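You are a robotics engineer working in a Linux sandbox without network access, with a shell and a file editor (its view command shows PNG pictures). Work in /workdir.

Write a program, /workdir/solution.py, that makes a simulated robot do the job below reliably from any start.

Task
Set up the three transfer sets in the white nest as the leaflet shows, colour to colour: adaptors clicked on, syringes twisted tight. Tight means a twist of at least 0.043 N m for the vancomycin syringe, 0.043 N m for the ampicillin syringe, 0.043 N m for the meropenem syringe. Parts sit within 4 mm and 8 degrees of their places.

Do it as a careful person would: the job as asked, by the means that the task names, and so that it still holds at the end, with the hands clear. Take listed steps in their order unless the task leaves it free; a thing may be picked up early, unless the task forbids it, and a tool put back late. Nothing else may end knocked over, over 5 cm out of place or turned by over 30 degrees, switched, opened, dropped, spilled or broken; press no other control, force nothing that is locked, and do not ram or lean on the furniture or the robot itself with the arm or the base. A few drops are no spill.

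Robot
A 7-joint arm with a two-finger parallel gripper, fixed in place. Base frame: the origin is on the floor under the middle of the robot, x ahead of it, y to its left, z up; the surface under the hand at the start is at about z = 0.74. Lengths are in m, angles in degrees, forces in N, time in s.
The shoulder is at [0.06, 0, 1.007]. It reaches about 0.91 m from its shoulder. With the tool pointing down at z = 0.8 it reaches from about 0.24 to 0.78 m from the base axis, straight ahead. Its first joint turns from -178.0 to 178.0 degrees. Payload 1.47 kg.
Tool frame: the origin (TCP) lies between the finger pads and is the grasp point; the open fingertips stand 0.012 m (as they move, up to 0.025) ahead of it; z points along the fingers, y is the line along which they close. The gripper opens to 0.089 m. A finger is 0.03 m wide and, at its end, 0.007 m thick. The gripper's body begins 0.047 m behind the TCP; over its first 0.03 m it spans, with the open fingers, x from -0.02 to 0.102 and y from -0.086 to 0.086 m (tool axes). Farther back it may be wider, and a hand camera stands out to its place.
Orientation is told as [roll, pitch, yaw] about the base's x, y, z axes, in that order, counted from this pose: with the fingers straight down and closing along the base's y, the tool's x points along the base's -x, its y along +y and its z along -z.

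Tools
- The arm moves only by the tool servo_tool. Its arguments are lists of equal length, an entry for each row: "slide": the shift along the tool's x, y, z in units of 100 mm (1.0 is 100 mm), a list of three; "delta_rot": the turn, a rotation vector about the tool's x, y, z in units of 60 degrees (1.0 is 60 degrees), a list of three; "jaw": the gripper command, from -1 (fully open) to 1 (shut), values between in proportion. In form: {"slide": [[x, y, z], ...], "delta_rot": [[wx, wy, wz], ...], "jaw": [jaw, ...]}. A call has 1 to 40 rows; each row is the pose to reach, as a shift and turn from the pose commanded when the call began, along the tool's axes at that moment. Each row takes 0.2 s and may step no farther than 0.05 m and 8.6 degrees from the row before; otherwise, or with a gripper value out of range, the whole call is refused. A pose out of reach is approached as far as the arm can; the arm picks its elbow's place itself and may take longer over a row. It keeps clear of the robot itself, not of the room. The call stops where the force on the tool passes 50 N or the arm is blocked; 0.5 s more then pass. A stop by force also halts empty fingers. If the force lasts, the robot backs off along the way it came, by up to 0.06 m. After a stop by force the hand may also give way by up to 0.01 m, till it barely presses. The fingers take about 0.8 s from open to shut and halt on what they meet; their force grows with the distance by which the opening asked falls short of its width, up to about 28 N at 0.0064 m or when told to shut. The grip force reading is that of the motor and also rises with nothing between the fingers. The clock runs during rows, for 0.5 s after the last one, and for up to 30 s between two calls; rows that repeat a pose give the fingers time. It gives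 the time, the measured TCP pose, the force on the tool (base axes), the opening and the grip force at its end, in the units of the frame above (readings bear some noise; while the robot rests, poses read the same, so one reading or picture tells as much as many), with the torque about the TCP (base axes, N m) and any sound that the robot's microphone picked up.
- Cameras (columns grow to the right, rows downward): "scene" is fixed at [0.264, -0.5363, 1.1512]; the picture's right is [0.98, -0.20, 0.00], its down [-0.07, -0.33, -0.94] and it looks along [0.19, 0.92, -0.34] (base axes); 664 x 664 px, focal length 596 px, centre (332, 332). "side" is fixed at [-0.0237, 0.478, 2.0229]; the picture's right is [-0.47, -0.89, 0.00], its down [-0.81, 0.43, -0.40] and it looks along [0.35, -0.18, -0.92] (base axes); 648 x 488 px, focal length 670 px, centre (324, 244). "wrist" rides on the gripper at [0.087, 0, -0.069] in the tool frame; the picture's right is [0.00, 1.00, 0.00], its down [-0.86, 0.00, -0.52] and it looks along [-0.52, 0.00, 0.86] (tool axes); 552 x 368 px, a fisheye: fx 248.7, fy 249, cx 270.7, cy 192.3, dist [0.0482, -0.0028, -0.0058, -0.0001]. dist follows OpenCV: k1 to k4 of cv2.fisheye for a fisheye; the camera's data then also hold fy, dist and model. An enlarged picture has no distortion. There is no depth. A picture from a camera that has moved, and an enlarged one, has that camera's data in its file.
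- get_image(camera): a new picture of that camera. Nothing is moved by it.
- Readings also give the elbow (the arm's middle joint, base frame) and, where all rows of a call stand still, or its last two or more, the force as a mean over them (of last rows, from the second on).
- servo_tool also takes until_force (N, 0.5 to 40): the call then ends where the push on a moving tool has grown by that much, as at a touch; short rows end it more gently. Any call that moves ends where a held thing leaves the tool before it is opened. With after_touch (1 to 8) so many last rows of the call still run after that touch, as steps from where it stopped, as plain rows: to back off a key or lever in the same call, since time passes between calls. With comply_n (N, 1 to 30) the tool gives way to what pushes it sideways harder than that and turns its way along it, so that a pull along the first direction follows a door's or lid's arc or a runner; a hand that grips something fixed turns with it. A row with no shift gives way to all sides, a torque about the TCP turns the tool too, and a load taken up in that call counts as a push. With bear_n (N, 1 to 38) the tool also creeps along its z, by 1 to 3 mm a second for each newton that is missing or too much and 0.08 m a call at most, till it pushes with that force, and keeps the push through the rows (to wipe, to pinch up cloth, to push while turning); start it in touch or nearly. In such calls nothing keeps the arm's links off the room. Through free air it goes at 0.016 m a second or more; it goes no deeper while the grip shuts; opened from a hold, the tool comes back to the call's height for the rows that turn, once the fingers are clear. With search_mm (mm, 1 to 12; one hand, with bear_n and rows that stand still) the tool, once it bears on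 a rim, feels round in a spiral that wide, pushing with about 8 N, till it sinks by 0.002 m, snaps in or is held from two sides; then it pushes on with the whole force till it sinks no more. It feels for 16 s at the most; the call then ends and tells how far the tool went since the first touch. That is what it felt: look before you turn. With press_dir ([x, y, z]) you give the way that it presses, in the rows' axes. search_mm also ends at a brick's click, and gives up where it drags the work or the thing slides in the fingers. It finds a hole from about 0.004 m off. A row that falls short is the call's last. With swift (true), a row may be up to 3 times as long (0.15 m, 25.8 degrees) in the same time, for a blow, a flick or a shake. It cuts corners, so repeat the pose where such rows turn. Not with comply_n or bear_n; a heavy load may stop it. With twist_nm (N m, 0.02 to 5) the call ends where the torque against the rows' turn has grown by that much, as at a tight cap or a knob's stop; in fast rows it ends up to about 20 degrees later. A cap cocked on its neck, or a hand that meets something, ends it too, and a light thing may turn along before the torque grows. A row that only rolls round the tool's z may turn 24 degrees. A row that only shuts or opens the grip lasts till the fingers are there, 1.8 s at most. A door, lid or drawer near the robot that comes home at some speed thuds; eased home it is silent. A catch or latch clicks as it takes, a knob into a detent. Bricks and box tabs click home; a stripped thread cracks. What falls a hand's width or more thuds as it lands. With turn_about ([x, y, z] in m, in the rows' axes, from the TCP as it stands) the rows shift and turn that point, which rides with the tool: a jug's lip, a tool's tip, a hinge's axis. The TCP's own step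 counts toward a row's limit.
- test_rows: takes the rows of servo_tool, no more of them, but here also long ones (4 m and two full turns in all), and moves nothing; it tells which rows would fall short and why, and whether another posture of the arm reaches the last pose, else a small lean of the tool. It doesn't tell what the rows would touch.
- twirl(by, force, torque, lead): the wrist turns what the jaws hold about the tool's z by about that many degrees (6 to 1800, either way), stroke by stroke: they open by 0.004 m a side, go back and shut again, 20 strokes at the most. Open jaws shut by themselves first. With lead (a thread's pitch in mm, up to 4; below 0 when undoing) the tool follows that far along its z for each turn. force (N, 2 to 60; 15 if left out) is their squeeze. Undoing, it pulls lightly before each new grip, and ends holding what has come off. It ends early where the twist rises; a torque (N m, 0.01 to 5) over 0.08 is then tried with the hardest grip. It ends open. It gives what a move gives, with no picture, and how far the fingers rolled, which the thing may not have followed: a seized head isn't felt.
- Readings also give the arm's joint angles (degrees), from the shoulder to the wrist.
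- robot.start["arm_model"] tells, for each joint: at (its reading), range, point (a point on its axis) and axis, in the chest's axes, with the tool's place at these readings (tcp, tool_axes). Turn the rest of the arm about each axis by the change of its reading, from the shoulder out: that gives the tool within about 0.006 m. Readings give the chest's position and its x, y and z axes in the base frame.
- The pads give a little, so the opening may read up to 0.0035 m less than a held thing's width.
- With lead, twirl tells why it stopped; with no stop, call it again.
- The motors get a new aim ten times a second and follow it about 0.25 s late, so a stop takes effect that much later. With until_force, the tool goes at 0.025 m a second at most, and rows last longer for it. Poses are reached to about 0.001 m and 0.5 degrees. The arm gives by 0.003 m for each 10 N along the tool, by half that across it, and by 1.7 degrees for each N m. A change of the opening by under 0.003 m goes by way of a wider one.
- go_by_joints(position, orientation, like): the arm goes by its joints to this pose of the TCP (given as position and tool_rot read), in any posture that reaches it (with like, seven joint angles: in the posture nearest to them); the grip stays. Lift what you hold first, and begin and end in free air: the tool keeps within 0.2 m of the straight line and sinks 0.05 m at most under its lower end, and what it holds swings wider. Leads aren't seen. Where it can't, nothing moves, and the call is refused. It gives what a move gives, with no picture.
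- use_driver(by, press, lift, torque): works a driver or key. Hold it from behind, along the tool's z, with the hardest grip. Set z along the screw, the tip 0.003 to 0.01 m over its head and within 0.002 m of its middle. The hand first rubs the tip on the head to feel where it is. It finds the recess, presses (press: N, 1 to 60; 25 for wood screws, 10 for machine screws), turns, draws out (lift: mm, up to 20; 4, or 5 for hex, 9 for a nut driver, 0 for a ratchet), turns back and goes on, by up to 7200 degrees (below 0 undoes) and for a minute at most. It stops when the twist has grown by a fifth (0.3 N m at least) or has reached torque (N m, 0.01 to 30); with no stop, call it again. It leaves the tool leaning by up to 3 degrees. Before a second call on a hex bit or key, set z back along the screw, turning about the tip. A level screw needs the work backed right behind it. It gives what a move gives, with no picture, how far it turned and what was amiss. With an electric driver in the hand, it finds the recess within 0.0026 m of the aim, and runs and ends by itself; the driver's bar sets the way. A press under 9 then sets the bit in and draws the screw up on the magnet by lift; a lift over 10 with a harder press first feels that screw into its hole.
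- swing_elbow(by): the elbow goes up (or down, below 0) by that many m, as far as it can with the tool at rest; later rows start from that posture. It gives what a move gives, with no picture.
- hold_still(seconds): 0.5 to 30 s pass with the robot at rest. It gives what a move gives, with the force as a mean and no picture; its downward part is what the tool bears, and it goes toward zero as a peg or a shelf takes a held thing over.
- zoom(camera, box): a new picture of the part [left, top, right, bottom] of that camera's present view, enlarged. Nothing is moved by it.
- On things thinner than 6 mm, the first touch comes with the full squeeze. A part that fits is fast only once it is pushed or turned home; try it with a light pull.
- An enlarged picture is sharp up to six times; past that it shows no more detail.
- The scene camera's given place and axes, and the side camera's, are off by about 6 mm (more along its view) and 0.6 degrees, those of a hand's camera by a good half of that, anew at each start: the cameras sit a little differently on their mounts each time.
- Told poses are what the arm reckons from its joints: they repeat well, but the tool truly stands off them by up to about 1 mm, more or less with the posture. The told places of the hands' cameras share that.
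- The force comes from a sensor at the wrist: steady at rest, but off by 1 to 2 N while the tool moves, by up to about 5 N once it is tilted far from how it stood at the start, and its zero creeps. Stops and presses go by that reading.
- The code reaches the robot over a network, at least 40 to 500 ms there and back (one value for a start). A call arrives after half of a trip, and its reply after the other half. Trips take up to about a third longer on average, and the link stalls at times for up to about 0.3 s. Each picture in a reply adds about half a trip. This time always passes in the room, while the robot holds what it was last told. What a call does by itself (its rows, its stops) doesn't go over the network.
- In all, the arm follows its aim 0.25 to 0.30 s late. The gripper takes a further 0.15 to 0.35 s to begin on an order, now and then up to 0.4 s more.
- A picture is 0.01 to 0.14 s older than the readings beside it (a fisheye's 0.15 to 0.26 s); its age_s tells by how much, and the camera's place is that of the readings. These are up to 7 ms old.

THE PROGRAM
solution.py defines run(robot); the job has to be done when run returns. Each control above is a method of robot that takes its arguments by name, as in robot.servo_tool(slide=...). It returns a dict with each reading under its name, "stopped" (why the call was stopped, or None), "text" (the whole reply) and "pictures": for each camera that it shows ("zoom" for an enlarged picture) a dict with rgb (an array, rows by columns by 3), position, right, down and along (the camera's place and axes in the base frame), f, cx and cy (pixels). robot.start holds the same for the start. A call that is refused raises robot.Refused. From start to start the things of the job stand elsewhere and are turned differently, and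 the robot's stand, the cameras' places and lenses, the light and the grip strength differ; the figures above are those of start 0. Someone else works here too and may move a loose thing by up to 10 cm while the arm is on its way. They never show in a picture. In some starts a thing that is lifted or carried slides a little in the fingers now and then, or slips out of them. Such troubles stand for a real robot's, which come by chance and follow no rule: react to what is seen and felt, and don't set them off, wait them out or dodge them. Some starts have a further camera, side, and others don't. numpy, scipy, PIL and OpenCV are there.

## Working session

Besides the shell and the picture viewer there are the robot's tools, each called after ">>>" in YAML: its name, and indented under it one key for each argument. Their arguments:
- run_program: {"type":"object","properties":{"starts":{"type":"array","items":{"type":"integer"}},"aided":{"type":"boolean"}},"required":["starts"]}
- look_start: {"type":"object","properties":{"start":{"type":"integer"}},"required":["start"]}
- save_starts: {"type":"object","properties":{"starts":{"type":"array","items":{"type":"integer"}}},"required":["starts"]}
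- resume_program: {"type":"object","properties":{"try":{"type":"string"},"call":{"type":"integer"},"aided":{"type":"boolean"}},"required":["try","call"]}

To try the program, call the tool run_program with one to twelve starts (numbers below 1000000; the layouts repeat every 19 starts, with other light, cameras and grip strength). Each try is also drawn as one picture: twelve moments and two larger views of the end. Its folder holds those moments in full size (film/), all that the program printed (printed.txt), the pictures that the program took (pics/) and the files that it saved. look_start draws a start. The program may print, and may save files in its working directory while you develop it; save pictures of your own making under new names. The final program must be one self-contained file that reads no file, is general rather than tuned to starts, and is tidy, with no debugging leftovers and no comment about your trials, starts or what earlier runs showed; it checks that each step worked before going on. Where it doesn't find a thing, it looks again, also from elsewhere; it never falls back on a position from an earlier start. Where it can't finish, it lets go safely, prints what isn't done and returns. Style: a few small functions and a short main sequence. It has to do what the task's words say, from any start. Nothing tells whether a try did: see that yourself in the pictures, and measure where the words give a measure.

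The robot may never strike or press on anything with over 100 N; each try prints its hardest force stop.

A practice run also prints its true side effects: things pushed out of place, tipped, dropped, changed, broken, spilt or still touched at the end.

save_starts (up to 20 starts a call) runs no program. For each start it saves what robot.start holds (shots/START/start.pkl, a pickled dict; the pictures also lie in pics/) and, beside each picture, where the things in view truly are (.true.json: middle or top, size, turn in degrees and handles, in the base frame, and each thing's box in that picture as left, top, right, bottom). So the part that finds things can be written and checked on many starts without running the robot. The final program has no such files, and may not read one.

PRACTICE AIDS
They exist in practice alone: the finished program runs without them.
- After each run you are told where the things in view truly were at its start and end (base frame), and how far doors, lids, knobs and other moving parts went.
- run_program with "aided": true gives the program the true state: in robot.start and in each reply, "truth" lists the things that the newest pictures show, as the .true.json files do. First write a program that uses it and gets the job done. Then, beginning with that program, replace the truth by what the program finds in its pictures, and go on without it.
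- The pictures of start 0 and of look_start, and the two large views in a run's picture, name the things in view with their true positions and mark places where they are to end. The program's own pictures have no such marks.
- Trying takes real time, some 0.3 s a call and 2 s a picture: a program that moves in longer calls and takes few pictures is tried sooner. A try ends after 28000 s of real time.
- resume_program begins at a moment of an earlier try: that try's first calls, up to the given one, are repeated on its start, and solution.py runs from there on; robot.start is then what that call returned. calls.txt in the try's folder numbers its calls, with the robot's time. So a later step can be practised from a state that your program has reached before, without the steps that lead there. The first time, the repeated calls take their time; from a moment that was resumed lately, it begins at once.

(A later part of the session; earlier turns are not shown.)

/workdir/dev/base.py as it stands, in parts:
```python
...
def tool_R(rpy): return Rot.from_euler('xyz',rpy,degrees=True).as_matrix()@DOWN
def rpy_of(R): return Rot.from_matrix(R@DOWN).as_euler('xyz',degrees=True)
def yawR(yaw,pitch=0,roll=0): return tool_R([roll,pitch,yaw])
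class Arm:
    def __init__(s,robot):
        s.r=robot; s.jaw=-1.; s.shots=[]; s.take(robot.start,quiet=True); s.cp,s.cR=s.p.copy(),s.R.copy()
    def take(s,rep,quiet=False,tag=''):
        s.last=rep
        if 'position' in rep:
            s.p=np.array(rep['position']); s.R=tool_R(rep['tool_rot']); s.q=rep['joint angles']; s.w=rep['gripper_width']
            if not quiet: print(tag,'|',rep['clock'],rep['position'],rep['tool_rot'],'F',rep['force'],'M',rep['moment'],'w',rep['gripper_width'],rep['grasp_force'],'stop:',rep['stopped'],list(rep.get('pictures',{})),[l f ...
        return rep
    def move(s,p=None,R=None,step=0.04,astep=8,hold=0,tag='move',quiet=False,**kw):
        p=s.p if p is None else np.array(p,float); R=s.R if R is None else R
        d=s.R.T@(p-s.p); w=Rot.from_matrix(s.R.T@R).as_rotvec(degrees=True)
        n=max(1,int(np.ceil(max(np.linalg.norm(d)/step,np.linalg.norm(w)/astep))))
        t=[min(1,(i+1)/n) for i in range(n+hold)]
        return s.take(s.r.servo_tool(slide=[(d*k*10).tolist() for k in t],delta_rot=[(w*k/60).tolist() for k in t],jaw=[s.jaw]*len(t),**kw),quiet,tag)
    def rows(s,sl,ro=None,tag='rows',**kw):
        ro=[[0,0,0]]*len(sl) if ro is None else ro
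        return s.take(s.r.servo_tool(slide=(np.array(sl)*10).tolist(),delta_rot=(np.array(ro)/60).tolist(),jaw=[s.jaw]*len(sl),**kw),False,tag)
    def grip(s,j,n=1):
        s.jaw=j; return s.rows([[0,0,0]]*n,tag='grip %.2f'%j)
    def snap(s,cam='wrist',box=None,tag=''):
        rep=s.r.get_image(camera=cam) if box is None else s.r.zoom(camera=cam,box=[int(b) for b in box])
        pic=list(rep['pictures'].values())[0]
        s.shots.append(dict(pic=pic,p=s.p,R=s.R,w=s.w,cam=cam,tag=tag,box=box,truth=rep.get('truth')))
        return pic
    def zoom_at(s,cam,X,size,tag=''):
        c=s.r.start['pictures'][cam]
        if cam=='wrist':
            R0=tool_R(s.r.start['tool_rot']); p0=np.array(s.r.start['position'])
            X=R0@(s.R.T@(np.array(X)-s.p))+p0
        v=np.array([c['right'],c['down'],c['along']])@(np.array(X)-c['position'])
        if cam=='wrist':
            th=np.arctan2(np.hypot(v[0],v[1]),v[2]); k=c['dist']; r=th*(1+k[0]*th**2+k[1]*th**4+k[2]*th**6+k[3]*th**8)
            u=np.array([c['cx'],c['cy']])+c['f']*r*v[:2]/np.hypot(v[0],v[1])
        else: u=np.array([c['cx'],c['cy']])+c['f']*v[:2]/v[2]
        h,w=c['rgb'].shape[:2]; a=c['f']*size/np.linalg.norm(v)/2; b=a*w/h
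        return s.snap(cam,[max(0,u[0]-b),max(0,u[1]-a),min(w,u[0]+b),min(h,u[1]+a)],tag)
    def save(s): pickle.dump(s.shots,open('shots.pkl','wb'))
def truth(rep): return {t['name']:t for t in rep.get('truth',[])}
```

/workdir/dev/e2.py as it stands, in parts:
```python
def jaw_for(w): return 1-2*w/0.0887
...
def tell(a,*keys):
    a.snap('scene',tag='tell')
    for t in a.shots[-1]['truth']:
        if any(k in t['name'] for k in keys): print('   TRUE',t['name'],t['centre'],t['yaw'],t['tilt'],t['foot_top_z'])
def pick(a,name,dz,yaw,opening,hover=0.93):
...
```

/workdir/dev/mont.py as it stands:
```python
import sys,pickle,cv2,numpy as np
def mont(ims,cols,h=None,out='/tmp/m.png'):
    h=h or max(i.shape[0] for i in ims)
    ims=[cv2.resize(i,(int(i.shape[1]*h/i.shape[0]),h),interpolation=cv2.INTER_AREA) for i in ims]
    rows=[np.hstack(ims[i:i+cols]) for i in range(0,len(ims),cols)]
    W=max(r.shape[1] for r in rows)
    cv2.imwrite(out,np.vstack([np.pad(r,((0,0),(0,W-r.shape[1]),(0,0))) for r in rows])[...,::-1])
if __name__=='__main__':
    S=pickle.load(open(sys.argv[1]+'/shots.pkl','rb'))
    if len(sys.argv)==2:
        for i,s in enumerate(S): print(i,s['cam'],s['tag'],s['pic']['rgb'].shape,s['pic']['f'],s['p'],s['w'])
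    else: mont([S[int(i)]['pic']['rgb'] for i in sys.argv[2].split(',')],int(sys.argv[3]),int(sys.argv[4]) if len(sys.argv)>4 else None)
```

```bash
cd /workdir; python3 dev/mont.py runs/005_start0 3,4,5,7,12,13,14,17 4 400; cd dev; sed '/^def run/,$d' e2.py > aid.py; cat > e3.py <<'EOF'
def run(robot):
    a=Arm(robot); a.jaw=jaw_for(0.045)
    hole=np.array([0.5437,0.0217])
    try:
        a.move([*hole,0.95],quiet=True)
        pick(a,'meropenem syringe',0.040,11,0.04,hover=0.97)
        a.move([*hole,1.0],yawR(0),hold=1,quiet=True)
        a.move([*hole,0.955],yawR(0),hold=1); a.move([*hole,0.955],yawR(0),hold=1)
        a.snap('wrist',[230,110,320,200],'over'); a.snap('wrist',[170,100,380,310],'over2')
        a.snap('scene',[430,300,500,420],'over'); 
        tell(a,'vancomycin vial','meropenem syringe','blue')
    finally: a.save()
EOF
cat > e3.py <<'EOF'
def run(robot):
    a=Arm(robot)
    hole=np.array([0.5437,0.0217])
    try:
        print(list(robot.start))
    finally: a.save()
EOF
python3 - <<'EOF'
import re
s=open('/workdir/dev/base.py').read()
s=s.replace("s.r=robot; s.jaw=-1.; s.shots=[]; s.take(robot.start,quiet=True); s.cp,s.cR=s.p.copy(),s.R.copy()",
"s.r=robot; s.jaw=-1.; s.shots=[]; s.take(robot.hold_still(seconds=0.5),quiet=True); s.cams={c:robot.get_image(camera=c)['pictures'][c] for c in ('wrist','scene')}; s.p0,s.R0=s.p,s.R")
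s=s.replace("c=s.r.start['pictures'][cam]","c=s.cams[cam]").replace("R0=tool_R(s.r.start['tool_rot']); p0=np.array(s.r.start['position'])","R0=s.R0; p0=s.p0")
open('/workdir/dev/base.py','w').write(s)
EOF
cat > e3.py <<'EOF'
def run(robot):
    a=Arm(robot); a.jaw=jaw_for(0.045)
    hole=np.array([0.5437,0.0217])
    try:
        a.move([*hole,0.97],quiet=True)
        pick(a,'vancomycin syringe',0.040,11,0.04,hover=0.97)
        a.move([*hole,1.0],yawR(0),hold=1,quiet=True)
        a.move([*hole,0.955],yawR(0),hold=1); a.move([*hole,0.955],yawR(0),hold=1)
        a.zoom_at('wrist',[*hole,0.855],0.05,'over'); a.zoom_at('wrist',[*hole,0.89],0.12,'over');a.zoom_at('scene',[*hole,0.88],0.2,'over')
        tell(a,'vancomycin vial','vancomycin syringe','blue')
        a.move([*hole,0.93],step=0.003,until_force=3)
        tell(a,'vancomycin vial','vancomycin syringe','blue')
        a.rows([[0,0,0]]*3,bear_n=8,search_mm=3)
        tell(a,'vancomycin vial','vancomycin syringe','blue')
        a.zoom_at('wrist',[*hole,0.855],0.05,'on')
    finally: a.save()
EOF
cat base.py aid.py e3.py > ../solution.py
```

```text
(no output)
```

>>> resume_program:
  try: "005_start0"
  call: 61
  aided: true

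```text
start 0: the program ran to its end; ended at 100 s after 29 calls; force stops 0; side effects: dock adaptor0 is still touched; picture: runs/006_start0/film.png
truly, at the start (base frame, m): vial nest middle [0.468, 0.022, 0.755], turned -176.0 degrees; open vancomycin vial middle [0.429, 0.159, 0.776], turned -133.0 degrees; open ampicillin vial middle [0.428, 0.531, 0.776], turned -113.0 degrees; open meropenem vial middle [0.551, 0.163, 0.776], turned -167.0 degrees; blue vial adaptor middle [0.333, 0.262, 0.758], turned -158.0 degrees; vancomycin syringe middle [0.625, 0.53, 0.797], turned 11.0 degrees; green vial adaptor middle [0.422, 0.423, 0.764], turned 21.0 degrees; ampicillin syringe middle [0.717, 0.473, 0.797], turned -167.0 degrees; red vial adaptor middle [0.634, 0.315, 0.761], turned 115.0 degrees; meropenem syringe middle [0.464, 0.314, 0.803], turned -169.0 degrees
truly, at the end (base frame, m): vial nest middle [0.468, 0.022, 0.755], turned -176.0 degrees; open vancomycin vial middle [0.543, 0.021, 0.788], turned -133.0 degrees; open ampicillin vial middle [0.428, 0.531, 0.776], turned -113.0 degrees; open meropenem vial middle [0.551, 0.163, 0.776], turned -167.0 degrees; blue vial adaptor middle [0.543, 0.021, 0.832], turned -158.0 degrees; vancomycin syringe middle [0.625, 0.53, 0.797], turned 11.0 degrees; green vial adaptor middle [0.422, 0.423, 0.764], turned 21.0 degrees; ampicillin syringe middle [0.717, 0.473, 0.797], turned -167.0 degrees; red vial adaptor middle [0.634, 0.315, 0.761], turned 115.0 degrees; meropenem syringe middle [0.464, 0.314, 0.803], turned -169.0 degrees; transfer batch leaflet middle [0.762, 0.141, 0.873], turned -90.0 degrees; transfer set board middle [0.52, 0.375, 0.763], turned -90.0 degrees
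move | 68.8 [0.5976, 0.3497, 0.9668] [0.3, 0.1, 6.9] F [-0.8, 0.0, -0.5] M [0.0, -0.12, 0.0] w 0.04 0.1 stop: None [] ['out of reach, approached as far as the arm can: row 1 (row 1: joint 1 at its end (1 is at the shoulder); short by 0.018 m and 0.0 degrees)']
grip 1.00 | 70.4 [0.5976, 0.3497, 0.9669] [0.3, 0.1, 6.9] F [-0.7, 0.3, -0.3] M [-0.04, -0.1, 0.01] w 0.0 22.8 stop: None [] ['mean force: [-0.74, 0.08, -0.21]']
move | 71.2 [0.5977, 0.3484, 0.9707] [0.4, 0.1, 6.9] F [-0.5, 0.2, 0.4] M [-0.02, -0.08, 0.01] w 0.0 22.1 stop: None [] ['out of reach, approached as far as the arm can: row 1 (row 1: joint 1 at its end (1 is at the shoulder); short by 0.029 m and 0.0 degrees)']
move | 75.1 [0.5437, 0.0224, 0.9549] [-0.3, 0.2, 0.3] F [-0.8, -0.1, -0.3] M [0.01, -0.12, 0.0] w 0.0 22.3 stop: None [] []
move | 76.2 [0.5435, 0.0215, 0.9554] [0.2, 0.0, -0.2] F [-1.0, 0.2, 0.0] M [-0.03, -0.14, 0.01] w 0.0 22.3 stop: None [] []
   TRUE open vancomycin vial [0.544, 0.022, 0.787] -133.0 0 [0.751, 0.824]
   TRUE blue vial adaptor [0.544, 0.022, 0.834] -158.0 1 [0.815, 0.852]
   TRUE vancomycin syringe [0.625, 0.53, 0.797] 11.0 0 [0.74, 0.854]
move | 79.1 [0.5436, 0.0214, 0.9299] [0.2, 0.1, -0.2] F [-0.5, -0.1, -0.6] M [0.01, -0.08, 0.0] w 0.0 22.4 stop: None [] []
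   TRUE open vancomycin vial [0.544, 0.022, 0.787] -133.0 0 [0.751, 0.824]
   TRUE blue vial adaptor [0.544, 0.022, 0.834] -158.0 1 [0.815, 0.852]
   TRUE vancomycin syringe [0.625, 0.53, 0.797] 11.0 0 [0.74, 0.854]
rows | 99.7 [0.5428, 0.0211, 0.8747] [0.3, -0.3, -0.2] F [1.0, -0.1, 8.1] M [0.03, -0.12, -0.01] w 0.0 21.7 stop: None [] ['mean force: [-1.04, -0.02, 6.48]', 'the tool went since the first touch: [-0.0017, -0.0007, -0.0012]']
   TRUE open vancomycin vial [0.543, 0.021, 0.788] -133.0 1 [0.751, 0.825]
   TRUE blue vial adaptor [0.543, 0.021, 0.832] -158.0 0 [0.814, 0.851]
   TRUE vancomycin syringe [0.625, 0.53, 0.797] 11.0 0 [0.74, 0.854]
```

View /tmp/m.png

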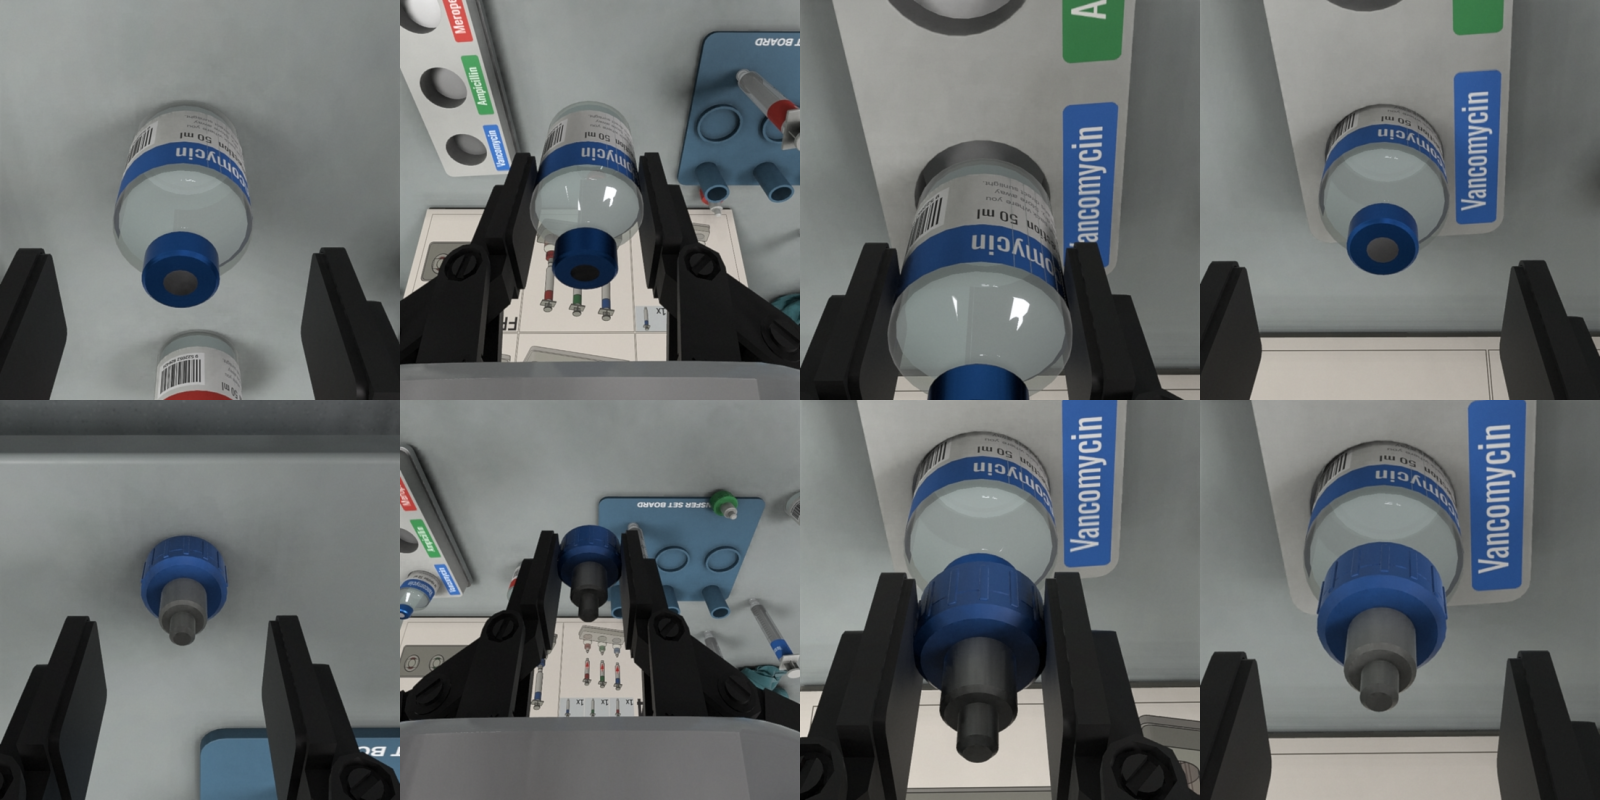

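```bash
cd /workdir/dev; cat > kin.py <<'EOF'
class Kin:
    def __init__(s,start):
        m=start['arm_model']; s.at=np.radians(m['at']); s.lim=np.radians(m['range']); s.pt=np.array(m['point'])+start['chest position']; s.ax=np.array(m['axis']); s.ax/=np.linalg.norm(s.ax,axis=1)[:,None]
        s.tcp=np.array(m['tcp'])+start['chest position']; s.R=tool_R(start['tool_rot'])
    def fk(s,q):
        n=len(q); R=np.tile(np.eye(3),(n,1,1)); t=np.zeros((n,3)); P=[];A=[]
        for i in range(7):
            P.append(R@s.pt[i]+t); A.append(R@s.ax[i])
            R=R@Rot.from_rotvec((q[:,i]-s.at[i])[:,None]*s.ax[i]).as_matrix(); t=P[-1]-R@s.pt[i]
        return R@s.tcp+t,R@s.R,np.stack(P,1),np.stack(A,1)
    def ik(s,p,R,it=30):
        p=np.atleast_2d(p); R=R.reshape(-1,3,3); az=np.arctan2(p[:,1],p[:,0]-0.06)
        q=np.tile(np.radians([0,15,0,100,0,65,0.]),(len(p),1)); q[:,0]=az
        q[:,6]=(az-np.arctan2(R[:,0,1]*-1,R[:,1,1]))%(2*np.pi)-np.pi
        free=[0,1,3,4,5,6]
        for _ in range(it):
            tp,tR,P,A=s.fk(q); e=np.c_[p-tp,0.3*Rot.from_matrix(R@tR.transpose(0,2,1)).as_rotvec()]
            J=np.concatenate([np.cross(A,tp[:,None]-P),0.3*A],2)[:,free]
            d=np.linalg.solve(J@J.transpose(0,2,1)+1e-4*np.eye(6),J@e[...,None])[...,0]
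            q[:,free]+=d/np.maximum(1,np.abs(d).max(1)/0.4)[:,None]
        return np.degrees(q),np.linalg.norm(e,axis=1)
def byj(a,kin,p,R):
    q,e=kin.ik(np.array(p),R); print('ik',q.round(1),e.round(4))
    r=a.take(a.r.go_by_joints(position=list(map(float,p)),orientation=rpy_of(R).tolist(),like=q[0].tolist()),tag='byj'); print(a.q)
EOF
cat > /tmp/k.py <<'EOF'
exec(open('/workdir/dev/base.py').read()); exec(open('/workdir/dev/kin.py').read())
import pickle
k=Kin(pickle.load(open('/workdir/shots/0/start.pkl','rb')))
for s in (4,6,11,14,17):
    d=pickle.load(open(f'/workdir/shots/{s}/start.pkl','rb')); print(k.ik(np.array(d['position']),tool_R(d['tool_rot']))[0].round(1),d['joint angles'])
p,R,P,A=k.fk(np.zeros((1,7))); print(p,R.round(3),P.round(4),A.round(3))
for r in (0.7,0.75,0.78,0.8,0.82,0.85): print(r,[x.round(4) for x in k.ik(np.array([r,0,0.8]),yawR(30))])
pickle.dump(k.__dict__,open('/tmp/kin.pkl','wb'))
EOF
python3 /tmp/k.py
cat > e3.py <<'EOF'
def run(robot):
    a=Arm(robot); a.jaw=jaw_for(0.045); kin=Kin(pickle.load(open('/workdir/shots/0/start.pkl','rb')))
    print(list(robot.start))
    hole=np.array([0.5437,0.0217])
    try:
        a.move([*hole,1.0],quiet=True)
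        byj(a,kin,[0.5,0.3,1.0],yawR(90))
        pick(a,'vancomycin syringe',0.040,101-90,0.04,hover=0.95); print(a.q)
        a.move([*hole,1.0],yawR(60),hold=1,quiet=True); print(a.q)
        a.move([*hole,0.955],yawR(90),hold=1); a.move([*hole,0.955],yawR(90),hold=1); print(a.q)
        a.zoom_at('wrist',[*hole,0.855],0.05,'over'); a.zoom_at('wrist',[*hole,0.89],0.12,'over');a.zoom_at('scene',[*hole,0.88],0.2,'over')
        tell(a,'vancomycin vial','vancomycin syringe','blue')
        a.move([*hole,0.93],step=0.003,until_force=3)
        tell(a,'vancomycin vial','vancomycin syringe','blue')
        a.rows([[0,0,0]]*3,bear_n=8,search_mm=3)
        tell(a,'vancomycin vial','vancomycin syringe','blue')
        a.zoom_at('wrist',[*hole,0.855],0.05,'on')
    finally: a.save()
EOF
cat base.py aid.py kin.py e3.py > ../solution.py
```

```text
[[  67.3   -9.7    0.   114.6    0.    75.1 -112.7]] [67.0, -9.7, 0.3, 114.6, 0.1, 75.1, -112.7]
[[ 99.8   1.1   0.  108.5   0.   70.4 -80.2]] [99.5, 1.2, 0.3, 108.4, 0.0, 70.4, -80.3]
[[104.9 -18.8   0.  122.    0.   76.8 -75.1]] [104.7, -18.8, 0.2, 121.9, 0.1, 76.9, -75.1]
[[108.7 -12.2   0.  115.    0.   77.1 -71.2]] [108.0, -12.2, 0.6, 115.0, 0.2, 77.2, -71.4]
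[[ 7.670e+01  7.100e+00  0.000e+00  1.030e+02  1.000e-01  6.980e+01
  -1.033e+02]] [76.4, 7.2, 0.4, 103.0, -0.1, 69.8, -103.3]
[[-4.07001650e-02  2.86715189e-05  1.88930266e+00]] [[[-1.    -0.001  0.001]
  [ 0.001 -1.     0.   ]
  [ 0.001  0.     1.   ]]] [[[ 6.0100e-02  1.0000e-04  1.0070e+00]
  [ 6.0100e-02  1.0000e-04  1.0070e+00]
  [ 6.0100e-02  1.0000e-04  1.3000e+00]
  [ 1.1270e-01  1.0000e-04  1.3000e+00]
  [ 3.5300e-02  0.0000e+00  1.6425e+00]
  [ 3.5300e-02  0.0000e+00  1.6425e+00]
  [-4.0700e-02  1.0000e-04  1.7395e+00]]] [[[ 0.  0.  1.]
  [-0.  1.  0.]
  [ 0.  0.  1.]
  [ 0.  1.  0.]
  [ 0.  0.  1.]
  [ 0.  1. -0.]
  [ 0. -0.  1.]]]
0.7 [array([[-6.100000e-03,  4.365300e+01,  0.000000e+00,  8.185170e+01,
        -2.170000e-02,  5.452350e+01,  1.500389e+02]]), array([0.])]
0.75 [array([[-5.300000e-03,  5.598850e+01,  0.000000e+00,  6.000110e+01,
        -1.890000e-02,  6.403850e+01,  1.500358e+02]]), array([0.])]
0.78 [array([[-4.800000e-03,  6.980330e+01,  0.000000e+00,  3.489190e+01,
        -1.680000e-02,  7.533290e+01,  1.500326e+02]]), array([0.])]
0.8 [array([[-4.700000e-03,  8.157810e+01,  0.000000e+00,  1.340860e+01,
        -1.530000e-02,  8.471340e+01,  1.500301e+02]]), array([0.0191])]
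0.82 [array([[-4.500000e-03,  8.230130e+01,  0.000000e+00,  1.232220e+01,
        -1.490000e-02,  8.467960e+01,  1.500301e+02]]), array([0.0371])]
0.85 [array([[-4.20000e-03,  8.32100e+01,  0.00000e+00,  1.09851e+01,
        -1.43000e-02,  8.45298e+01,  1.50030e+02]]), array([0.0641])]
```

>>> resume_program:
  try: "005_start0"
  call: 61
  aided: true

```text
start 0: the program ran to its end; ended at 110 s after 30 calls; force stops 0; side effects: dock adaptor0 is still touched; picture: runs/007_start0/film.png
truly, at the start (base frame, m): vial nest middle [0.468, 0.022, 0.755], turned -176.0 degrees; open vancomycin vial middle [0.429, 0.159, 0.776], turned -133.0 degrees; open ampicillin vial middle [0.428, 0.531, 0.776], turned -113.0 degrees; open meropenem vial middle [0.551, 0.163, 0.776], turned -167.0 degrees; blue vial adaptor middle [0.333, 0.262, 0.758], turned -158.0 degrees; vancomycin syringe middle [0.625, 0.53, 0.797], turned 11.0 degrees; green vial adaptor middle [0.422, 0.423, 0.764], turned 21.0 degrees; ampicillin syringe middle [0.717, 0.473, 0.797], turned -167.0 degrees; red vial adaptor middle [0.634, 0.315, 0.761], turned 115.0 degrees; meropenem syringe middle [0.464, 0.314, 0.803], turned -169.0 degrees
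truly, at the end (base frame, m): vial nest middle [0.468, 0.022, 0.755], turned -176.0 degrees; open vancomycin vial middle [0.543, 0.021, 0.788], turned -131.0 degrees; open ampicillin vial middle [0.428, 0.531, 0.776], turned -113.0 degrees; open meropenem vial middle [0.551, 0.163, 0.776], turned -167.0 degrees; blue vial adaptor middle [0.543, 0.022, 0.832], turned -156.0 degrees; vancomycin syringe middle [0.625, 0.53, 0.797], turned 11.0 degrees; green vial adaptor middle [0.422, 0.423, 0.764], turned 21.0 degrees; ampicillin syringe middle [0.717, 0.473, 0.797], turned -167.0 degrees; red vial adaptor middle [0.634, 0.315, 0.761], turned 115.0 degrees; meropenem syringe middle [0.464, 0.314, 0.803], turned -169.0 degrees; transfer batch leaflet middle [0.762, 0.141, 0.873], turned -90.0 degrees; transfer set board middle [0.52, 0.375, 0.763], turned -90.0 degrees
'stopped', 'text', 'clock', 'position', 'tool_rot', 'force', 'moment', 'gripper_width', 'grasp_force', 'joint angles', 'elbow', 'chest position', 'chest axes', 'taken', 'truth', 'pictures', 'arm_model']
ik [[ 34.3  11.    0.   97.9  -0.   71.1 124.3]] [0.]
byj | 68.1 [0.5005, 0.2999, 0.9996] [0.0, 0.2, 89.8] F [-0.3, 0.4, 0.0] M [-0.06, -0.04, 0.01] w 0.0447 0.1 stop: None [] []
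[36.3, 11.1, -2.2, 97.8, 0.3, 71.2, 124.2]
move | 77.1 [0.5842, 0.4591, 0.9507] [0.2, -0.5, 33.9] F [-1.0, 0.0, -0.4] M [0.01, -0.14, 0.0] w 0.04 0.1 stop: None [] ['out of reach, approached as far as the arm can: row 1 (row 1: joint 7 at its end (1 is at the shoulder); short by 0.01 m and 2.0 degrees)']
grip 1.00 | 78.7 [0.5844, 0.459, 0.9509] [0.1, -0.5, 33.9] F [-0.8, 0.1, -0.4] M [-0.02, -0.13, 0.01] w 0.0 22.1 stop: None [] ['mean force: [-0.96, 0.04, -0.46]']
move | 79.8 [0.5835, 0.4578, 0.9598] [0.2, -0.7, 33.9] F [-0.6, 0.1, -0.1] M [0.0, -0.09, 0.0] w 0.0 22.6 stop: None [] ['out of reach, approached as far as the arm can: row 1 (row 1: joint 7 at its end (1 is at the shoulder); short by 0.02 m and 0.0 degrees)']
[52.8, 68.4, -70.7, 23.5, 64.3, 101.7, 176.3]
[78.1, 46.1, -100.4, 106.5, 45.2, 85.8, 89.3]
move | 85.0 [0.5445, 0.0228, 0.9548] [0.1, 0.0, 90.0] F [-0.6, 0.3, 0.1] M [-0.05, -0.08, 0.01] w 0.0 22.4 stop: None [] []
move | 86.0 [0.5435, 0.0213, 0.9548] [0.1, 0.0, 89.9] F [-0.9, 0.6, -0.3] M [-0.09, -0.13, 0.01] w 0.0 21.9 stop: None [] []
[78.9, 41.3, -93.7, 112.0, 42.7, 76.0, 61.5]
   TRUE open vancomycin vial [0.544, 0.022, 0.787] -133.0 0 [0.751, 0.824]
   TRUE blue vial adaptor [0.544, 0.022, 0.834] -158.0 1 [0.815, 0.852]
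   TRUE vancomycin syringe [0.625, 0.53, 0.797] 11.0 0 [0.74, 0.854]
move | 89.0 [0.5439, 0.0217, 0.9299] [0.1, 0.0, 89.9] F [-0.8, 0.2, -0.1] M [-0.03, -0.12, 0.01] w 0.0 21.9 stop: None [] []
   TRUE open vancomycin vial [0.544, 0.022, 0.787] -133.0 0 [0.751, 0.824]
   TRUE blue vial adaptor [0.544, 0.022, 0.834] -158.0 1 [0.815, 0.852]
   TRUE vancomycin syringe [0.625, 0.53, 0.797] 11.0 0 [0.74, 0.854]
rows | 109.6 [0.5437, 0.0219, 0.8749] [-0.4, 0.1, 88.9] F [-0.4, -1.0, 8.8] M [-0.11, -0.15, 0.02] w 0.0 21.9 stop: None [] ['mean force: [-1.09, 0.06, 6.49]', 'the tool went since the first touch: [-0.0012, 0.0007, -0.0009]']
   TRUE open vancomycin vial [0.543, 0.021, 0.788] -131.0 1 [0.751, 0.825]
   TRUE blue vial adaptor [0.543, 0.022, 0.832] -156.0 1 [0.814, 0.851]
   TRUE vancomycin syringe [0.625, 0.53, 0.797] 11.0 0 [0.74, 0.854]
```

```bash
cd /workdir/dev; cat >> kin.py <<'EOF'
def wrap(x): return (x+np.pi)%(2*np.pi)-np.pi
def polar(p,R):
    az=np.arctan2(p[1],p[0]-0.06); L=Rot.from_euler('z',-az).as_matrix()@R
    tilt=Rot.align_vectors([L[:,2]],[[0,0,-1.]])[0]; x=tilt.inv().apply(L[:,0])
    return np.r_[az,np.hypot(p[0]-0.06,p[1]),p[2],tilt.as_rotvec()[:2],np.arctan2(x[1],x[0])]
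def unpolar(c):
    R=Rot.from_euler('z',c[0])*Rot.from_rotvec([c[3],c[4],0])*Rot.from_euler('z',c[5])
    return np.array([0.06+c[1]*np.cos(c[0]),c[1]*np.sin(c[0]),c[2]]),R.as_matrix()@np.diag([1.,-1,-1])
def travel(a,p,R,tag='travel'):
    c0,c1=polar(a.p,a.R),polar(np.array(p),R); d=c1-c0
    n=int(np.ceil(max((abs(d[0])*max(c0[1],c1[1])+np.hypot(d[1],d[2]))/0.045,(abs(d[0]+d[5])+np.hypot(d[3],d[4]))/0.135,1)))
    W=[unpolar(c0+d*(i+1)/n) for i in range(n)]; W+=W[-1:]
    for k in range(0,len(W),20):
        a.take(a.r.servo_tool(slide=[(a.R.T@(p-a.p)*10).tolist() for p,R in W[k:k+20]],delta_rot=[(Rot.from_matrix(a.R.T@R).as_rotvec(degrees=True)/60).tolist() for p,R in W[k:k+20]],jaw=[a.jaw]*len(W[k:k+20])),True)
    print(tag,a.p,a.q,a.last['stopped'])
EOF
cat > aid.py <<'EOF'
def jaw_for(w): return 1-2*w/0.0887
def where(a,name):
    a.snap('side',tag='look'); return np.array(truth({'truth':a.shots[-1]['truth']})[name]['centre'])
def where(a,name):
    for c in ('scene','wrist','side'):
        a.snap(c,tag='look'); T=truth({'truth':a.shots[-1]['truth']})
        if name in T: return np.array(T[name]['centre'])
def tell(a,*keys):
    a.snap('scene',tag='tell')
    for t in a.shots[-1]['truth']:
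        if any(k in t['name'] for k in keys): print('   TRUE',t['name'],t['centre'],t['yaw'],t['tilt'],t['foot_top_z'])
def pick(a,name,dz,yaw,opening,hover=0.93):
    c=where(a,name)
    a.move([a.p[0],a.p[1],max(hover,a.p[2])],quiet=True); a.jaw=jaw_for(opening)
    travel(a,[c[0],c[1],hover],yawR(yaw))
    a.move([c[0],c[1],c[2]+dz+0.05],yawR(yaw),hold=1,quiet=True)
    c=where(a,name); a.move([c[0],c[1],c[2]+dz+0.05],yawR(yaw),hold=1,quiet=True)
    a.zoom_at('wrist',c,0.08,'pre')
    a.move([c[0],c[1],c[2]+dz],yawR(yaw),step=0.02,hold=1)
    a.grip(1)
    a.move([a.p[0],a.p[1],hover+0.03],hold=1)
    a.zoom_at('wrist',a.p-[0,0,dz],0.09,'held')
EOF
cat > e4.py <<'EOF'
def run(robot):
    a=Arm(robot); kin=Kin(robot.start)
    y=np.radians(-119); hole=np.array([0.559,-0.311])+np.array([[np.cos(y),-np.sin(y)],[np.sin(y),np.cos(y)]])@[0.075,0.006]
    try:
        byj(a,kin,[0.45,-0.1,1.05],yawR(-80))
        pick(a,'open meropenem vial',0.02,-80,0.062)
        travel(a,[*hole,0.93],yawR(-90))
        a.move([*hole,0.832],yawR(-90),hold=1); a.move([*hole,0.832],yawR(-90),hold=1)
        a.move([*hole,0.80],step=0.004,until_force=4)
        a.rows([[0,0,0]]*3,bear_n=8,search_mm=4)
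        a.grip(jaw_for(0.06)); a.move(a.p+[0,0,0.06],hold=1)
        hole=where(a,'open meropenem vial')[:2]
        pick(a,'red vial adaptor',0.0095,-80,0.045)
        travel(a,[*hole,0.93],yawR(-90))
        a.move([*hole,0.852],yawR(-90),hold=1); a.move([*hole,0.852],yawR(-90),hold=1)
        a.rows([[0,0,0]]*3,bear_n=25,search_mm=3)
        tell(a,'meropenem vial','red')
        a.rows([[0,0,0]]*5,bear_n=25)
        tell(a,'meropenem vial','red')
        a.grip(jaw_for(0.045)); a.move(a.p+[0,0,0.04],hold=1)
        tell(a,'meropenem vial','red')
        hole=where(a,'red vial adaptor')[:2]
        pick(a,'meropenem syringe',0.040,133-180,0.04,hover=0.97)
        travel(a,[*hole,1.0],yawR(-150))
        a.move([*hole,0.955],yawR(-150),hold=1); a.move([*hole,0.955],yawR(-150),hold=1); print(a.q)
        a.zoom_at('wrist',[*hole,0.855],0.05,'over'); a.zoom_at('wrist',[*hole,0.89],0.12,'over');a.zoom_at('scene',[*hole,0.88],0.2,'over')
        tell(a,'meropenem','red')
        a.move([*hole,0.93],step=0.003,until_force=3)
        tell(a,'meropenem','red')
        a.rows([[0,0,0]]*3,bear_n=8,search_mm=3)
        tell(a,'meropenem','red')
        a.zoom_at('wrist',[*hole,0.855],0.05,'on')
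    finally: a.save()
EOF
cat base.py aid.py kin.py e4.py > ../solution.py
```

```text
(no output)
```

>>> run_program:
  starts: [2]
  aided: true

```text
start 2: the program ran to its end; ended at 113 s after 68 calls; force stops 0; side effects: dock syringe2 is still touched; picture: runs/008_start2/film.png
truly, at the start (base frame, m): vial nest middle [0.559, -0.311, 0.755], turned -119.0 degrees; open vancomycin vial middle [0.426, 0.189, 0.776], turned -98.0 degrees; open ampicillin vial middle [0.741, 0.082, 0.776], turned 124.0 degrees; open meropenem vial middle [0.497, -0.126, 0.776], turned -178.0 degrees; blue vial adaptor middle [0.383, 0.128, 0.758], turned 87.0 degrees; vancomycin syringe middle [0.638, -0.011, 0.797], turned 146.0 degrees; green vial adaptor middle [0.561, 0.005, 0.764], turned -23.0 degrees; ampicillin syringe middle [0.514, 0.207, 0.797], turned -42.0 degrees; red vial adaptor middle [0.467, 0.054, 0.764], turned -84.0 degrees; meropenem syringe middle [0.402, -0.192, 0.797], turned 133.0 degrees; transfer set board middle [0.52, 0.025, 0.763], turned -90.0 degrees
truly, at the end (base frame, m): vial nest middle [0.559, -0.311, 0.755], turned -119.0 degrees; open vancomycin vial middle [0.426, 0.189, 0.776], turned -98.0 degrees; open ampicillin vial middle [0.741, 0.082, 0.776], turned 124.0 degrees; open meropenem vial middle [0.528, -0.38, 0.788], turned 179.0 degrees; blue vial adaptor middle [0.383, 0.128, 0.758], turned 87.0 degrees; vancomycin syringe middle [0.638, -0.011, 0.797], turned 146.0 degrees; green vial adaptor middle [0.561, 0.005, 0.764], turned -23.0 degrees; ampicillin syringe middle [0.514, 0.207, 0.797], turned -42.0 degrees; red vial adaptor middle [0.528, -0.38, 0.832], turned -90.0 degrees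; meropenem syringe middle [0.529, -0.38, 0.903], turned 30.0 degrees; transfer batch leaflet middle [0.77, -0.2, 0.873], turned -90.0 degrees
0 stop: None [] ['mean force: [-0.46, 0.45, 0.79]']
move | 72.8 [0.5298, -0.38, 0.8635] [0.4, 0.1, -90.3] F [0.3, 0.1, 0.3] M [-0.02, 0.04, 0.0] w 0.0456 0.1 stop: None [] []
   TRUE open meropenem vial [0.527, -0.38, 0.787] 178.0 0 [0.751, 0.824]
   TRUE red vial adaptor [0.527, -0.38, 0.832] -92.0 2 [0.813, 0.851]
travel [ 0.4019 -0.1918  0.9702] [-27.4, -14.8, -1.7, 131.8, -0.7, 63.0, -161.8] None
move | 82.1 [0.4016, -0.192, 0.8366] [0.0, -0.2, -47.0] F [0.0, -0.2, 0.2] M [0.04, 0.0, 0.0] w 0.0405 0.1 stop: None [] []
grip 1.00 | 83.6 [0.4016, -0.192, 0.8367] [0.0, -0.2, -47.0] F [0.1, 0.0, 0.4] M [0.01, 0.01, 0.0] w 0.0207 27.6 stop: None [] ['mean force: [0.02, -0.04, 0.32]']
move | 85.5 [0.4022, -0.1915, 1.0008] [0.0, -0.2, -47.0] F [0.4, 0.2, -0.3] M [-0.03, 0.06, 0.0] w 0.0207 28.2 stop: None [] []
travel [ 0.5267 -0.3805  0.9998] [-30.8, 26.0, -11.4, 77.5, 5.4, 76.7, -72.6] None
move | 90.9 [0.5269, -0.3796, 0.955] [0.0, -0.4, -150.3] F [0.2, -0.2, -0.3] M [0.03, 0.03, 0.0] w 0.0207 27.6 stop: None [] []
move | 92.0 [0.5267, -0.3805, 0.9548] [-0.3, 0.0, -150.2] F [0.1, 0.2, -0.3] M [-0.04, 0.02, 0.0] w 0.0207 28.2 stop: None [] []
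[-30.6, 27.2, -11.3, 82.9, 5.5, 70.8, -72.3]
   TRUE open meropenem vial [0.527, -0.38, 0.787] 178.0 0 [0.751, 0.824]
   TRUE red vial adaptor [0.527, -0.38, 0.832] -92.0 2 [0.813, 0.851]
   TRUE meropenem syringe [0.526, -0.38, 0.915] 30.0 1 [0.858, 0.973]
move | 95.0 [0.527, -0.3802, 0.9428] [-0.3, 0.0, -150.3] F [-0.1, -0.2, 0.1] M [-0.03, -0.01, 0.0] w 0.0207 28.0 stop: stopped in row 6: the force on the tool changed by as much as was asked; the commanded pose now lies on the row's line, as far along as the tool got [] ["stopped in row 6: the force on the tool changed by as much as was asked; the commanded pose now lies on the row's line, as far along as the tool got"]
   TRUE open meropenem vial [0.526, -0.379, 0.788] 178.0 0 [0.751, 0.824]
   TRUE red vial adaptor [0.527, -0.379, 0.832] -92.0 0 [0.814, 0.851]
   TRUE meropenem syringe [0.527, -0.38, 0.903] 30.0 0 [0.846, 0.961]
rows | 112.6 [0.5291, -0.3802, 0.9427] [0.1, -0.2, -150.6] F [-2.1, -0.2, 9.5] M [-0.01, 0.38, 0.01] w 0.0207 28.4 stop: None [] ['mean force: [-0.42, 0.53, 7.86]', 'the tool went since the first touch: [0.0018, 0.0007, -0.0001]']
   TRUE open meropenem vial [0.528, -0.38, 0.788] 179.0 1 [0.751, 0.824]
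   TRUE red vial adaptor [0.528, -0.38, 0.832] -90.0 0 [0.814, 0.851]
   TRUE meropenem syringe [0.529, -0.38, 0.903] 30.0 0 [0.846, 0.961]
```

```bash
cd /workdir; R=$(ls -d runs/* | tail -1); cut -c1-330 $R/printed.txt | head -36; tail -9 $R/calls.txt
```

```text
ik [[ -14.4  -14.9    0.   118.8    0.    76.1 -114.4]] [0.]
byj | 4.4 [0.4498, -0.1002, 1.0504] [0.1, -0.2, -80.0] F [0.1, 0.0, 0.3] M [0.0, 0.02, 0.0] w 0.0888 0.2 stop: None [] []
[-15.3, -15.0, 0.8, 118.9, 0.1, 76.0, -114.5]
travel [ 0.4966 -0.1258  0.9291] [-15.3, -0.3, -0.7, 123.8, -0.2, 56.8, -116.0] None
move | 11.8 [0.4972, -0.1258, 0.7958] [-0.1, -0.1, -79.9] F [0.2, 0.2, 0.4] M [-0.03, 0.03, 0.0] w 0.0621 0.0 stop: None [] []
grip 1.00 | 13.9 [0.497, -0.1261, 0.796] [0.0, 0.0, -79.9] F [0.2, 0.3, 0.0] M [-0.03, 0.05, 0.0] w 0.0417 27.4 stop: None [] ['mean force: [0.28, 0.25, 0.2]']
move | 15.8 [0.4973, -0.1262, 0.9608] [-0.1, 0.1, -79.9] F [0.4, -0.1, -1.0] M [0.0, 0.06, -0.01] w 0.0417 27.0 stop: None [] []
travel [ 0.528  -0.3795  0.9295] [-31.2, 27.7, -10.0, 86.3, 4.8, 66.3, -132.0] None
move | 20.2 [0.5276, -0.3792, 0.8319] [0.2, 0.2, -90.0] F [0.2, 0.1, -1.0] M [-0.02, 0.04, 0.0] w 0.0417 27.7 stop: None [] []
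move | 21.3 [0.5277, -0.3793, 0.8322] [0.2, 0.2, -90.0] F [0.2, 0.1, -1.1] M [-0.02, 0.03, 0.0] w 0.0417 27.3 stop: None [] []
move | 22.7 [0.5281, -0.3796, 0.8255] [0.1, 0.2, -90.0] F [-0.5, 0.3, -0.2] M [-0.02, 0.05, 0.0] w 0.0417 27.4 stop: stopped in row 4: the force on the tool changed by as much as was asked; the commanded pose now lies on the row's line, as far along as the tool got [] ["stopped in row 4: the force on the tool changed by as much 
rows | 26.3 [0.5275, -0.3792, 0.8071] [-0.1, 0.0, -89.8] F [0.2, -0.3, 0.2] M [-0.01, 0.06, -0.01] w 0.0417 27.3 stop: stopped in row 3: it sank and bears again, or is held from two sides; the commanded pose is now the measured one [] ['mean force: [-1.65, 1.02, 3.45]', 'the tool went since the first touch: [-0.0003, 0.0006, -0.
grip -0.35 | 27.6 [0.5275, -0.3792, 0.8071] [-0.1, 0.0, -89.7] F [0.5, 0.3, 0.2] M [-0.05, 0.08, -0.01] w 0.0597 0.0 stop: None [] ['mean force: [0.34, 0.14, 0.21]']
move | 28.9 [0.5274, -0.3787, 0.8678] [-0.1, 0.0, -89.7] F [0.3, 0.0, 0.2] M [-0.01, 0.06, 0.0] w 0.0597 0.0 stop: None [] []
travel [0.4668 0.0538 0.9306] [-3.4, -8.9, 10.7, 132.7, 1.8, 56.2, -94.1] None
move | 39.4 [0.4667, 0.054, 0.7729] [0.0, 0.2, -80.0] F [0.1, -0.1, 0.1] M [0.01, 0.01, 0.0] w 0.0447 0.1 stop: None [] []
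grip 1.00 | 41.4 [0.4666, 0.0541, 0.773] [0.0, 0.2, -80.0] F [0.4, 0.0, 0.3] M [0.0, 0.06, 0.0] w 0.0288 27.8 stop: None [] ['mean force: [0.19, 0.05, 0.29]']
move | 43.3 [0.4668, 0.0543, 0.96] [0.0, 0.3, -79.9] F [-0.1, 0.1, 0.3] M [-0.01, -0.01, -0.01] w 0.0288 28.5 stop: None [] []
travel [ 0.5271 -0.3794  0.9308] [-31.8, 27.6, -9.3, 86.2, 4.5, 66.6, -131.6] None
move | 49.0 [0.5283, -0.3792, 0.8527] [-0.1, -0.1, -90.2] F [0.2, 0.4, 0.0] M [-0.05, 0.04, 0.0] w 0.0288 28.0 stop: None [] []
move | 50.1 [0.5283, -0.3793, 0.8515] [-0.1, -0.1, -89.7] F [0.1, 0.4, 0.4] M [-0.06, 0.02, 0.0] w 0.0288 27.8 stop: None [] []
rows | 67.6 [0.5296, -0.3802, 0.8432] [0.0, -0.2, -90.9] F [-4.0, 1.4, 9.3] M [0.1, 0.1, 0.03] w 0.0288 27.9 stop: None [] ['mean force: [-1.88, 0.81, 7.87]', 'the tool went since the first touch: [0.0015, -0.0004, -0.0041]']
   TRUE open meropenem vial [0.529, -0.38, 0.788] 175.0 2 [0.751, 0.826]
   TRUE red vial adaptor [0.53, -0.38, 0.835] -95.0 0 [0.816, 0.853]
rows | 69.5 [0.5298, -0.3826, 0.8381] [0.5, -0.3, -90.3] F [-7.6, 4.0, 21.7] M [0.03, 0.29, -0.04] w 0.0288 27.7 stop: None [] ['mean force: [-7.02, 4.03, 18.61]', 'heard: snap']
   TRUE open meropenem vial [0.528, -0.381, 0.788] 176.0 3 [0.75, 0.826]
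   TRUE red vial adaptor [0.53, -0.383, 0.833] -93.0 3 [0.814, 0.852]
grip -0.01 | 71.5 [0.5301, -0.3824, 0.8372] [0.4, -0.3, -90.3] F [0.0, 0.2, 0.3] M [-0.03, 0.01, 0.0] w 0.0456 0.0 stop: None [] ['mean force: [-0.46, 0.45, 0.79]']
move | 72.8 [0.5298, -0.38, 0.8635] [0.4, 0.1, -90.3] F [0.3, 0.1, 0.3] M [-0.02, 0.04, 0.0] w 0.0456 0.1 stop: None [] []
   TRUE open meropenem vial [0.527, -0.38, 0.787] 178.0 0 [0.751, 0.824]
   TRUE red vial adaptor [0.527, -0.38, 0.832] -92.0 2 [0.813, 0.851]
travel [ 0.4019 -0.1918  0.9702] [-27.4, -14.8, -1.7, 131.8, -0.7, 63.0, -161.8] None
move | 82.1 [0.4016, -0.192, 0.8366] [0.0, -0.2, -47.0] F [0.0, -0.2, 0.2] M [0.04, 0.0, 0.0] w 0.0405 0.1 stop: None [] []
grip 1.00 | 83.6 [0.4016, -0.192, 0.8367] [0.0, -0.2, -47.0] F [0.1, 0.0, 0.4] M [0.01, 0.01, 0.0] w 0.0207 27.6 stop: None [] ['mean force: [0.02, -0.04, 0.32]']
move | 85.5 [0.4022, -0.1915, 1.0008] [0.0, -0.2, -47.0] F [0.4, 0.2, -0.3] M [-0.03, 0.06, 0.0] w 0.0207 28.2 stop: None [] []
travel [ 0.5267 -0.3805  0.9998] [-30.8, 26.0, -11.4, 77.5, 5.4, 76.7, -72.6] None
60 92.2 s zoom
61 92.5 s zoom
62 92.7 s zoom
63 92.9 s get_image
64 95.0 s servo_tool
65 95.2 s get_image
66 112.6 s servo_tool
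67 112.8 s get_image
68 113.0 s zoom
```

```bash
cd /workdir/dev; cat > e5.py <<'EOF'
def tell2(a):
    a.snap('scene',tag='tell'); T=truth({'truth':a.shots[-1]['truth']})
    print('     ',[(T[k]['yaw'],T[k]['tilt'],T[k]['foot_top_z'][0]) for k in ('open meropenem vial','red vial adaptor','meropenem syringe')])
def run(robot):
    a=Arm(robot); a.jaw=1
    a.rows([[0,0,0]]*4,bear_n=5)
    for i in range(11):
        r=a.rows([[0,0,0]]*6,[[0,0,k] for k in (5,10,15,20,20,20)],bear_n=5,tag='tw'); tell2(a)
    print(r['text'])
EOF
cat base.py aid.py kin.py e5.py > ../solution.py
```

```text
(no output)
```

>>> resume_program:
  try: "008_start2"
  call: 65
  aided: true

```text
start 2: the program ran to its end; ended at 122 s after 26 calls; force stops 0; side effects: dock syringe2 is still touched; picture: runs/009_start2/film.png
truly, at the start (base frame, m): vial nest middle [0.559, -0.311, 0.755], turned -119.0 degrees; open vancomycin vial middle [0.426, 0.189, 0.776], turned -98.0 degrees; open ampicillin vial middle [0.741, 0.082, 0.776], turned 124.0 degrees; open meropenem vial middle [0.497, -0.126, 0.776], turned -178.0 degrees; blue vial adaptor middle [0.383, 0.128, 0.758], turned 87.0 degrees; vancomycin syringe middle [0.638, -0.011, 0.797], turned 146.0 degrees; green vial adaptor middle [0.561, 0.005, 0.764], turned -23.0 degrees; ampicillin syringe middle [0.514, 0.207, 0.797], turned -42.0 degrees; red vial adaptor middle [0.467, 0.054, 0.764], turned -84.0 degrees; meropenem syringe middle [0.402, -0.192, 0.797], turned 133.0 degrees; transfer set board middle [0.52, 0.025, 0.763], turned -90.0 degrees
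truly, at the end (base frame, m): vial nest middle [0.559, -0.311, 0.755], turned -119.0 degrees; open vancomycin vial middle [0.426, 0.189, 0.776], turned -98.0 degrees; open ampicillin vial middle [0.741, 0.082, 0.776], turned 124.0 degrees; open meropenem vial middle [0.528, -0.38, 0.788], turned 176.0 degrees; blue vial adaptor middle [0.383, 0.128, 0.758], turned 87.0 degrees; vancomycin syringe middle [0.638, -0.011, 0.797], turned 146.0 degrees; green vial adaptor middle [0.561, 0.005, 0.764], turned -23.0 degrees; ampicillin syringe middle [0.514, 0.207, 0.797], turned -42.0 degrees; red vial adaptor middle [0.528, -0.38, 0.832], turned -93.0 degrees; meropenem syringe middle [0.528, -0.38, 0.902], turned 170.0 degrees; transfer batch leaflet middle [0.77, -0.2, 0.873], turned -90.0 degrees; transfer set board middle [0.52, 0.025, 0.763], turned -90.0 degrees
 (-10.0, 0, 0.846)]
tw | 104.7 [0.5277, -0.3805, 0.9424] [0.0, 0.0, 149.9] F [-1.0, 0.2, 5.2] M [0.09, 0.21, 0.01] w 0.0207 28.2 stop: None [] ['mean force: [-0.8, -0.08, 4.6]']
      [(177.0, 0, 0.751), (-92.0, 0, 0.814), (-30.0, 0, 0.846)]
tw | 106.8 [0.5275, -0.3809, 0.9423] [-0.2, 0.0, 130.3] F [-0.6, -0.3, 4.4] M [-0.07, 0.19, 0.0] w 0.0207 27.8 stop: None [] ['mean force: [-0.56, -0.28, 4.59]']
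      [(177.0, 0, 0.751), (-93.0, 0, 0.814), (-50.0, 0, 0.845)]
tw | 109.0 [0.5278, -0.3805, 0.9422] [0.0, 0.1, 110.0] F [-1.4, 0.5, 6.3] M [0.03, 0.23, 0.01] w 0.0207 27.8 stop: None [] ['mean force: [-1.14, -0.02, 5.53]']
      [(176.0, 0, 0.751), (-93.0, 0, 0.814), (-70.0, 0, 0.845)]
tw | 111.1 [0.5275, -0.3808, 0.9421] [-0.1, -0.1, 90.0] F [-1.2, 0.2, 5.4] M [0.08, 0.17, 0.0] w 0.0207 28.0 stop: None [] ['mean force: [-1.29, 0.0, 5.46]']
      [(176.0, 0, 0.751), (-93.0, 0, 0.814), (-90.0, 0, 0.845)]
tw | 113.3 [0.5274, -0.3807, 0.942] [-0.1, 0.0, 70.2] F [-1.2, 0.2, 5.5] M [0.05, 0.2, 0.01] w 0.0207 27.8 stop: None [] ['mean force: [-0.98, 0.0, 5.16]']
      [(176.0, 0, 0.751), (-93.0, 0, 0.814), (-110.0, 0, 0.845)]
tw | 115.4 [0.5277, -0.3806, 0.9419] [0.0, 0.0, 50.2] F [-1.5, 0.3, 4.4] M [0.02, 0.13, 0.01] w 0.0207 28.0 stop: None [] ['mean force: [-1.37, 0.26, 4.45]']
      [(176.0, 0, 0.751), (-93.0, 0, 0.814), (-130.0, 0, 0.845)]
tw | 117.6 [0.5275, -0.3805, 0.9418] [-0.1, 0.0, 30.1] F [-1.4, 0.2, 4.4] M [0.02, 0.11, 0.01] w 0.0207 27.9 stop: None [] ['mean force: [-1.51, 0.44, 5.25]']
      [(176.0, 0, 0.751), (-93.0, 0, 0.814), (-150.0, 0, 0.845)]
tw | 119.8 [0.5274, -0.3804, 0.9417] [0.0, -0.1, 10.1] F [-1.0, 0.1, 4.8] M [0.02, 0.12, 0.01] w 0.0207 27.9 stop: None [] ['mean force: [-1.17, 0.08, 4.81]']
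      [(176.0, 0, 0.751), (-93.0, 0, 0.814), (-170.0, 0, 0.845)]
tw | 121.9 [0.5276, -0.3802, 0.9415] [-0.1, 0.0, -10.0] F [-1.1, 0.4, 4.8] M [0.01, 0.16, 0.01] w 0.0207 28.2 stop: None [] ['mean force: [-1.29, 0.54, 4.73]']
      [(176.0, 0, 0.751), (-93.0, 0, 0.814), (170.0, 0, 0.845)]
clock: 121.9
position: [0.5276, -0.3802, 0.9415]
tool_rot: [-0.1, 0.0, -10.0]
force: [-1.1, 0.4, 4.8]
mean force: [-1.29, 0.54, 4.73]
moment: [0.01, 0.16, 0.01]
gripper_width: 0.0207
grasp_force: 28.2
joint angles: [-7.1, 33.9, -43.5, 84.0, 23.8, 71.5, 136.8]
elbow: [0.2489, -0.0601, 1.2289]
joints allow a turn about the tool's z of: [50.0, -330.0]
chest position: [0.0001, -0.0001, 1.007]
chest axes: [[1.0, 0.0, 0.0001], [0.0, 1.0, -0.0001], [-0.0001, 0.0001, 1.0]]
```

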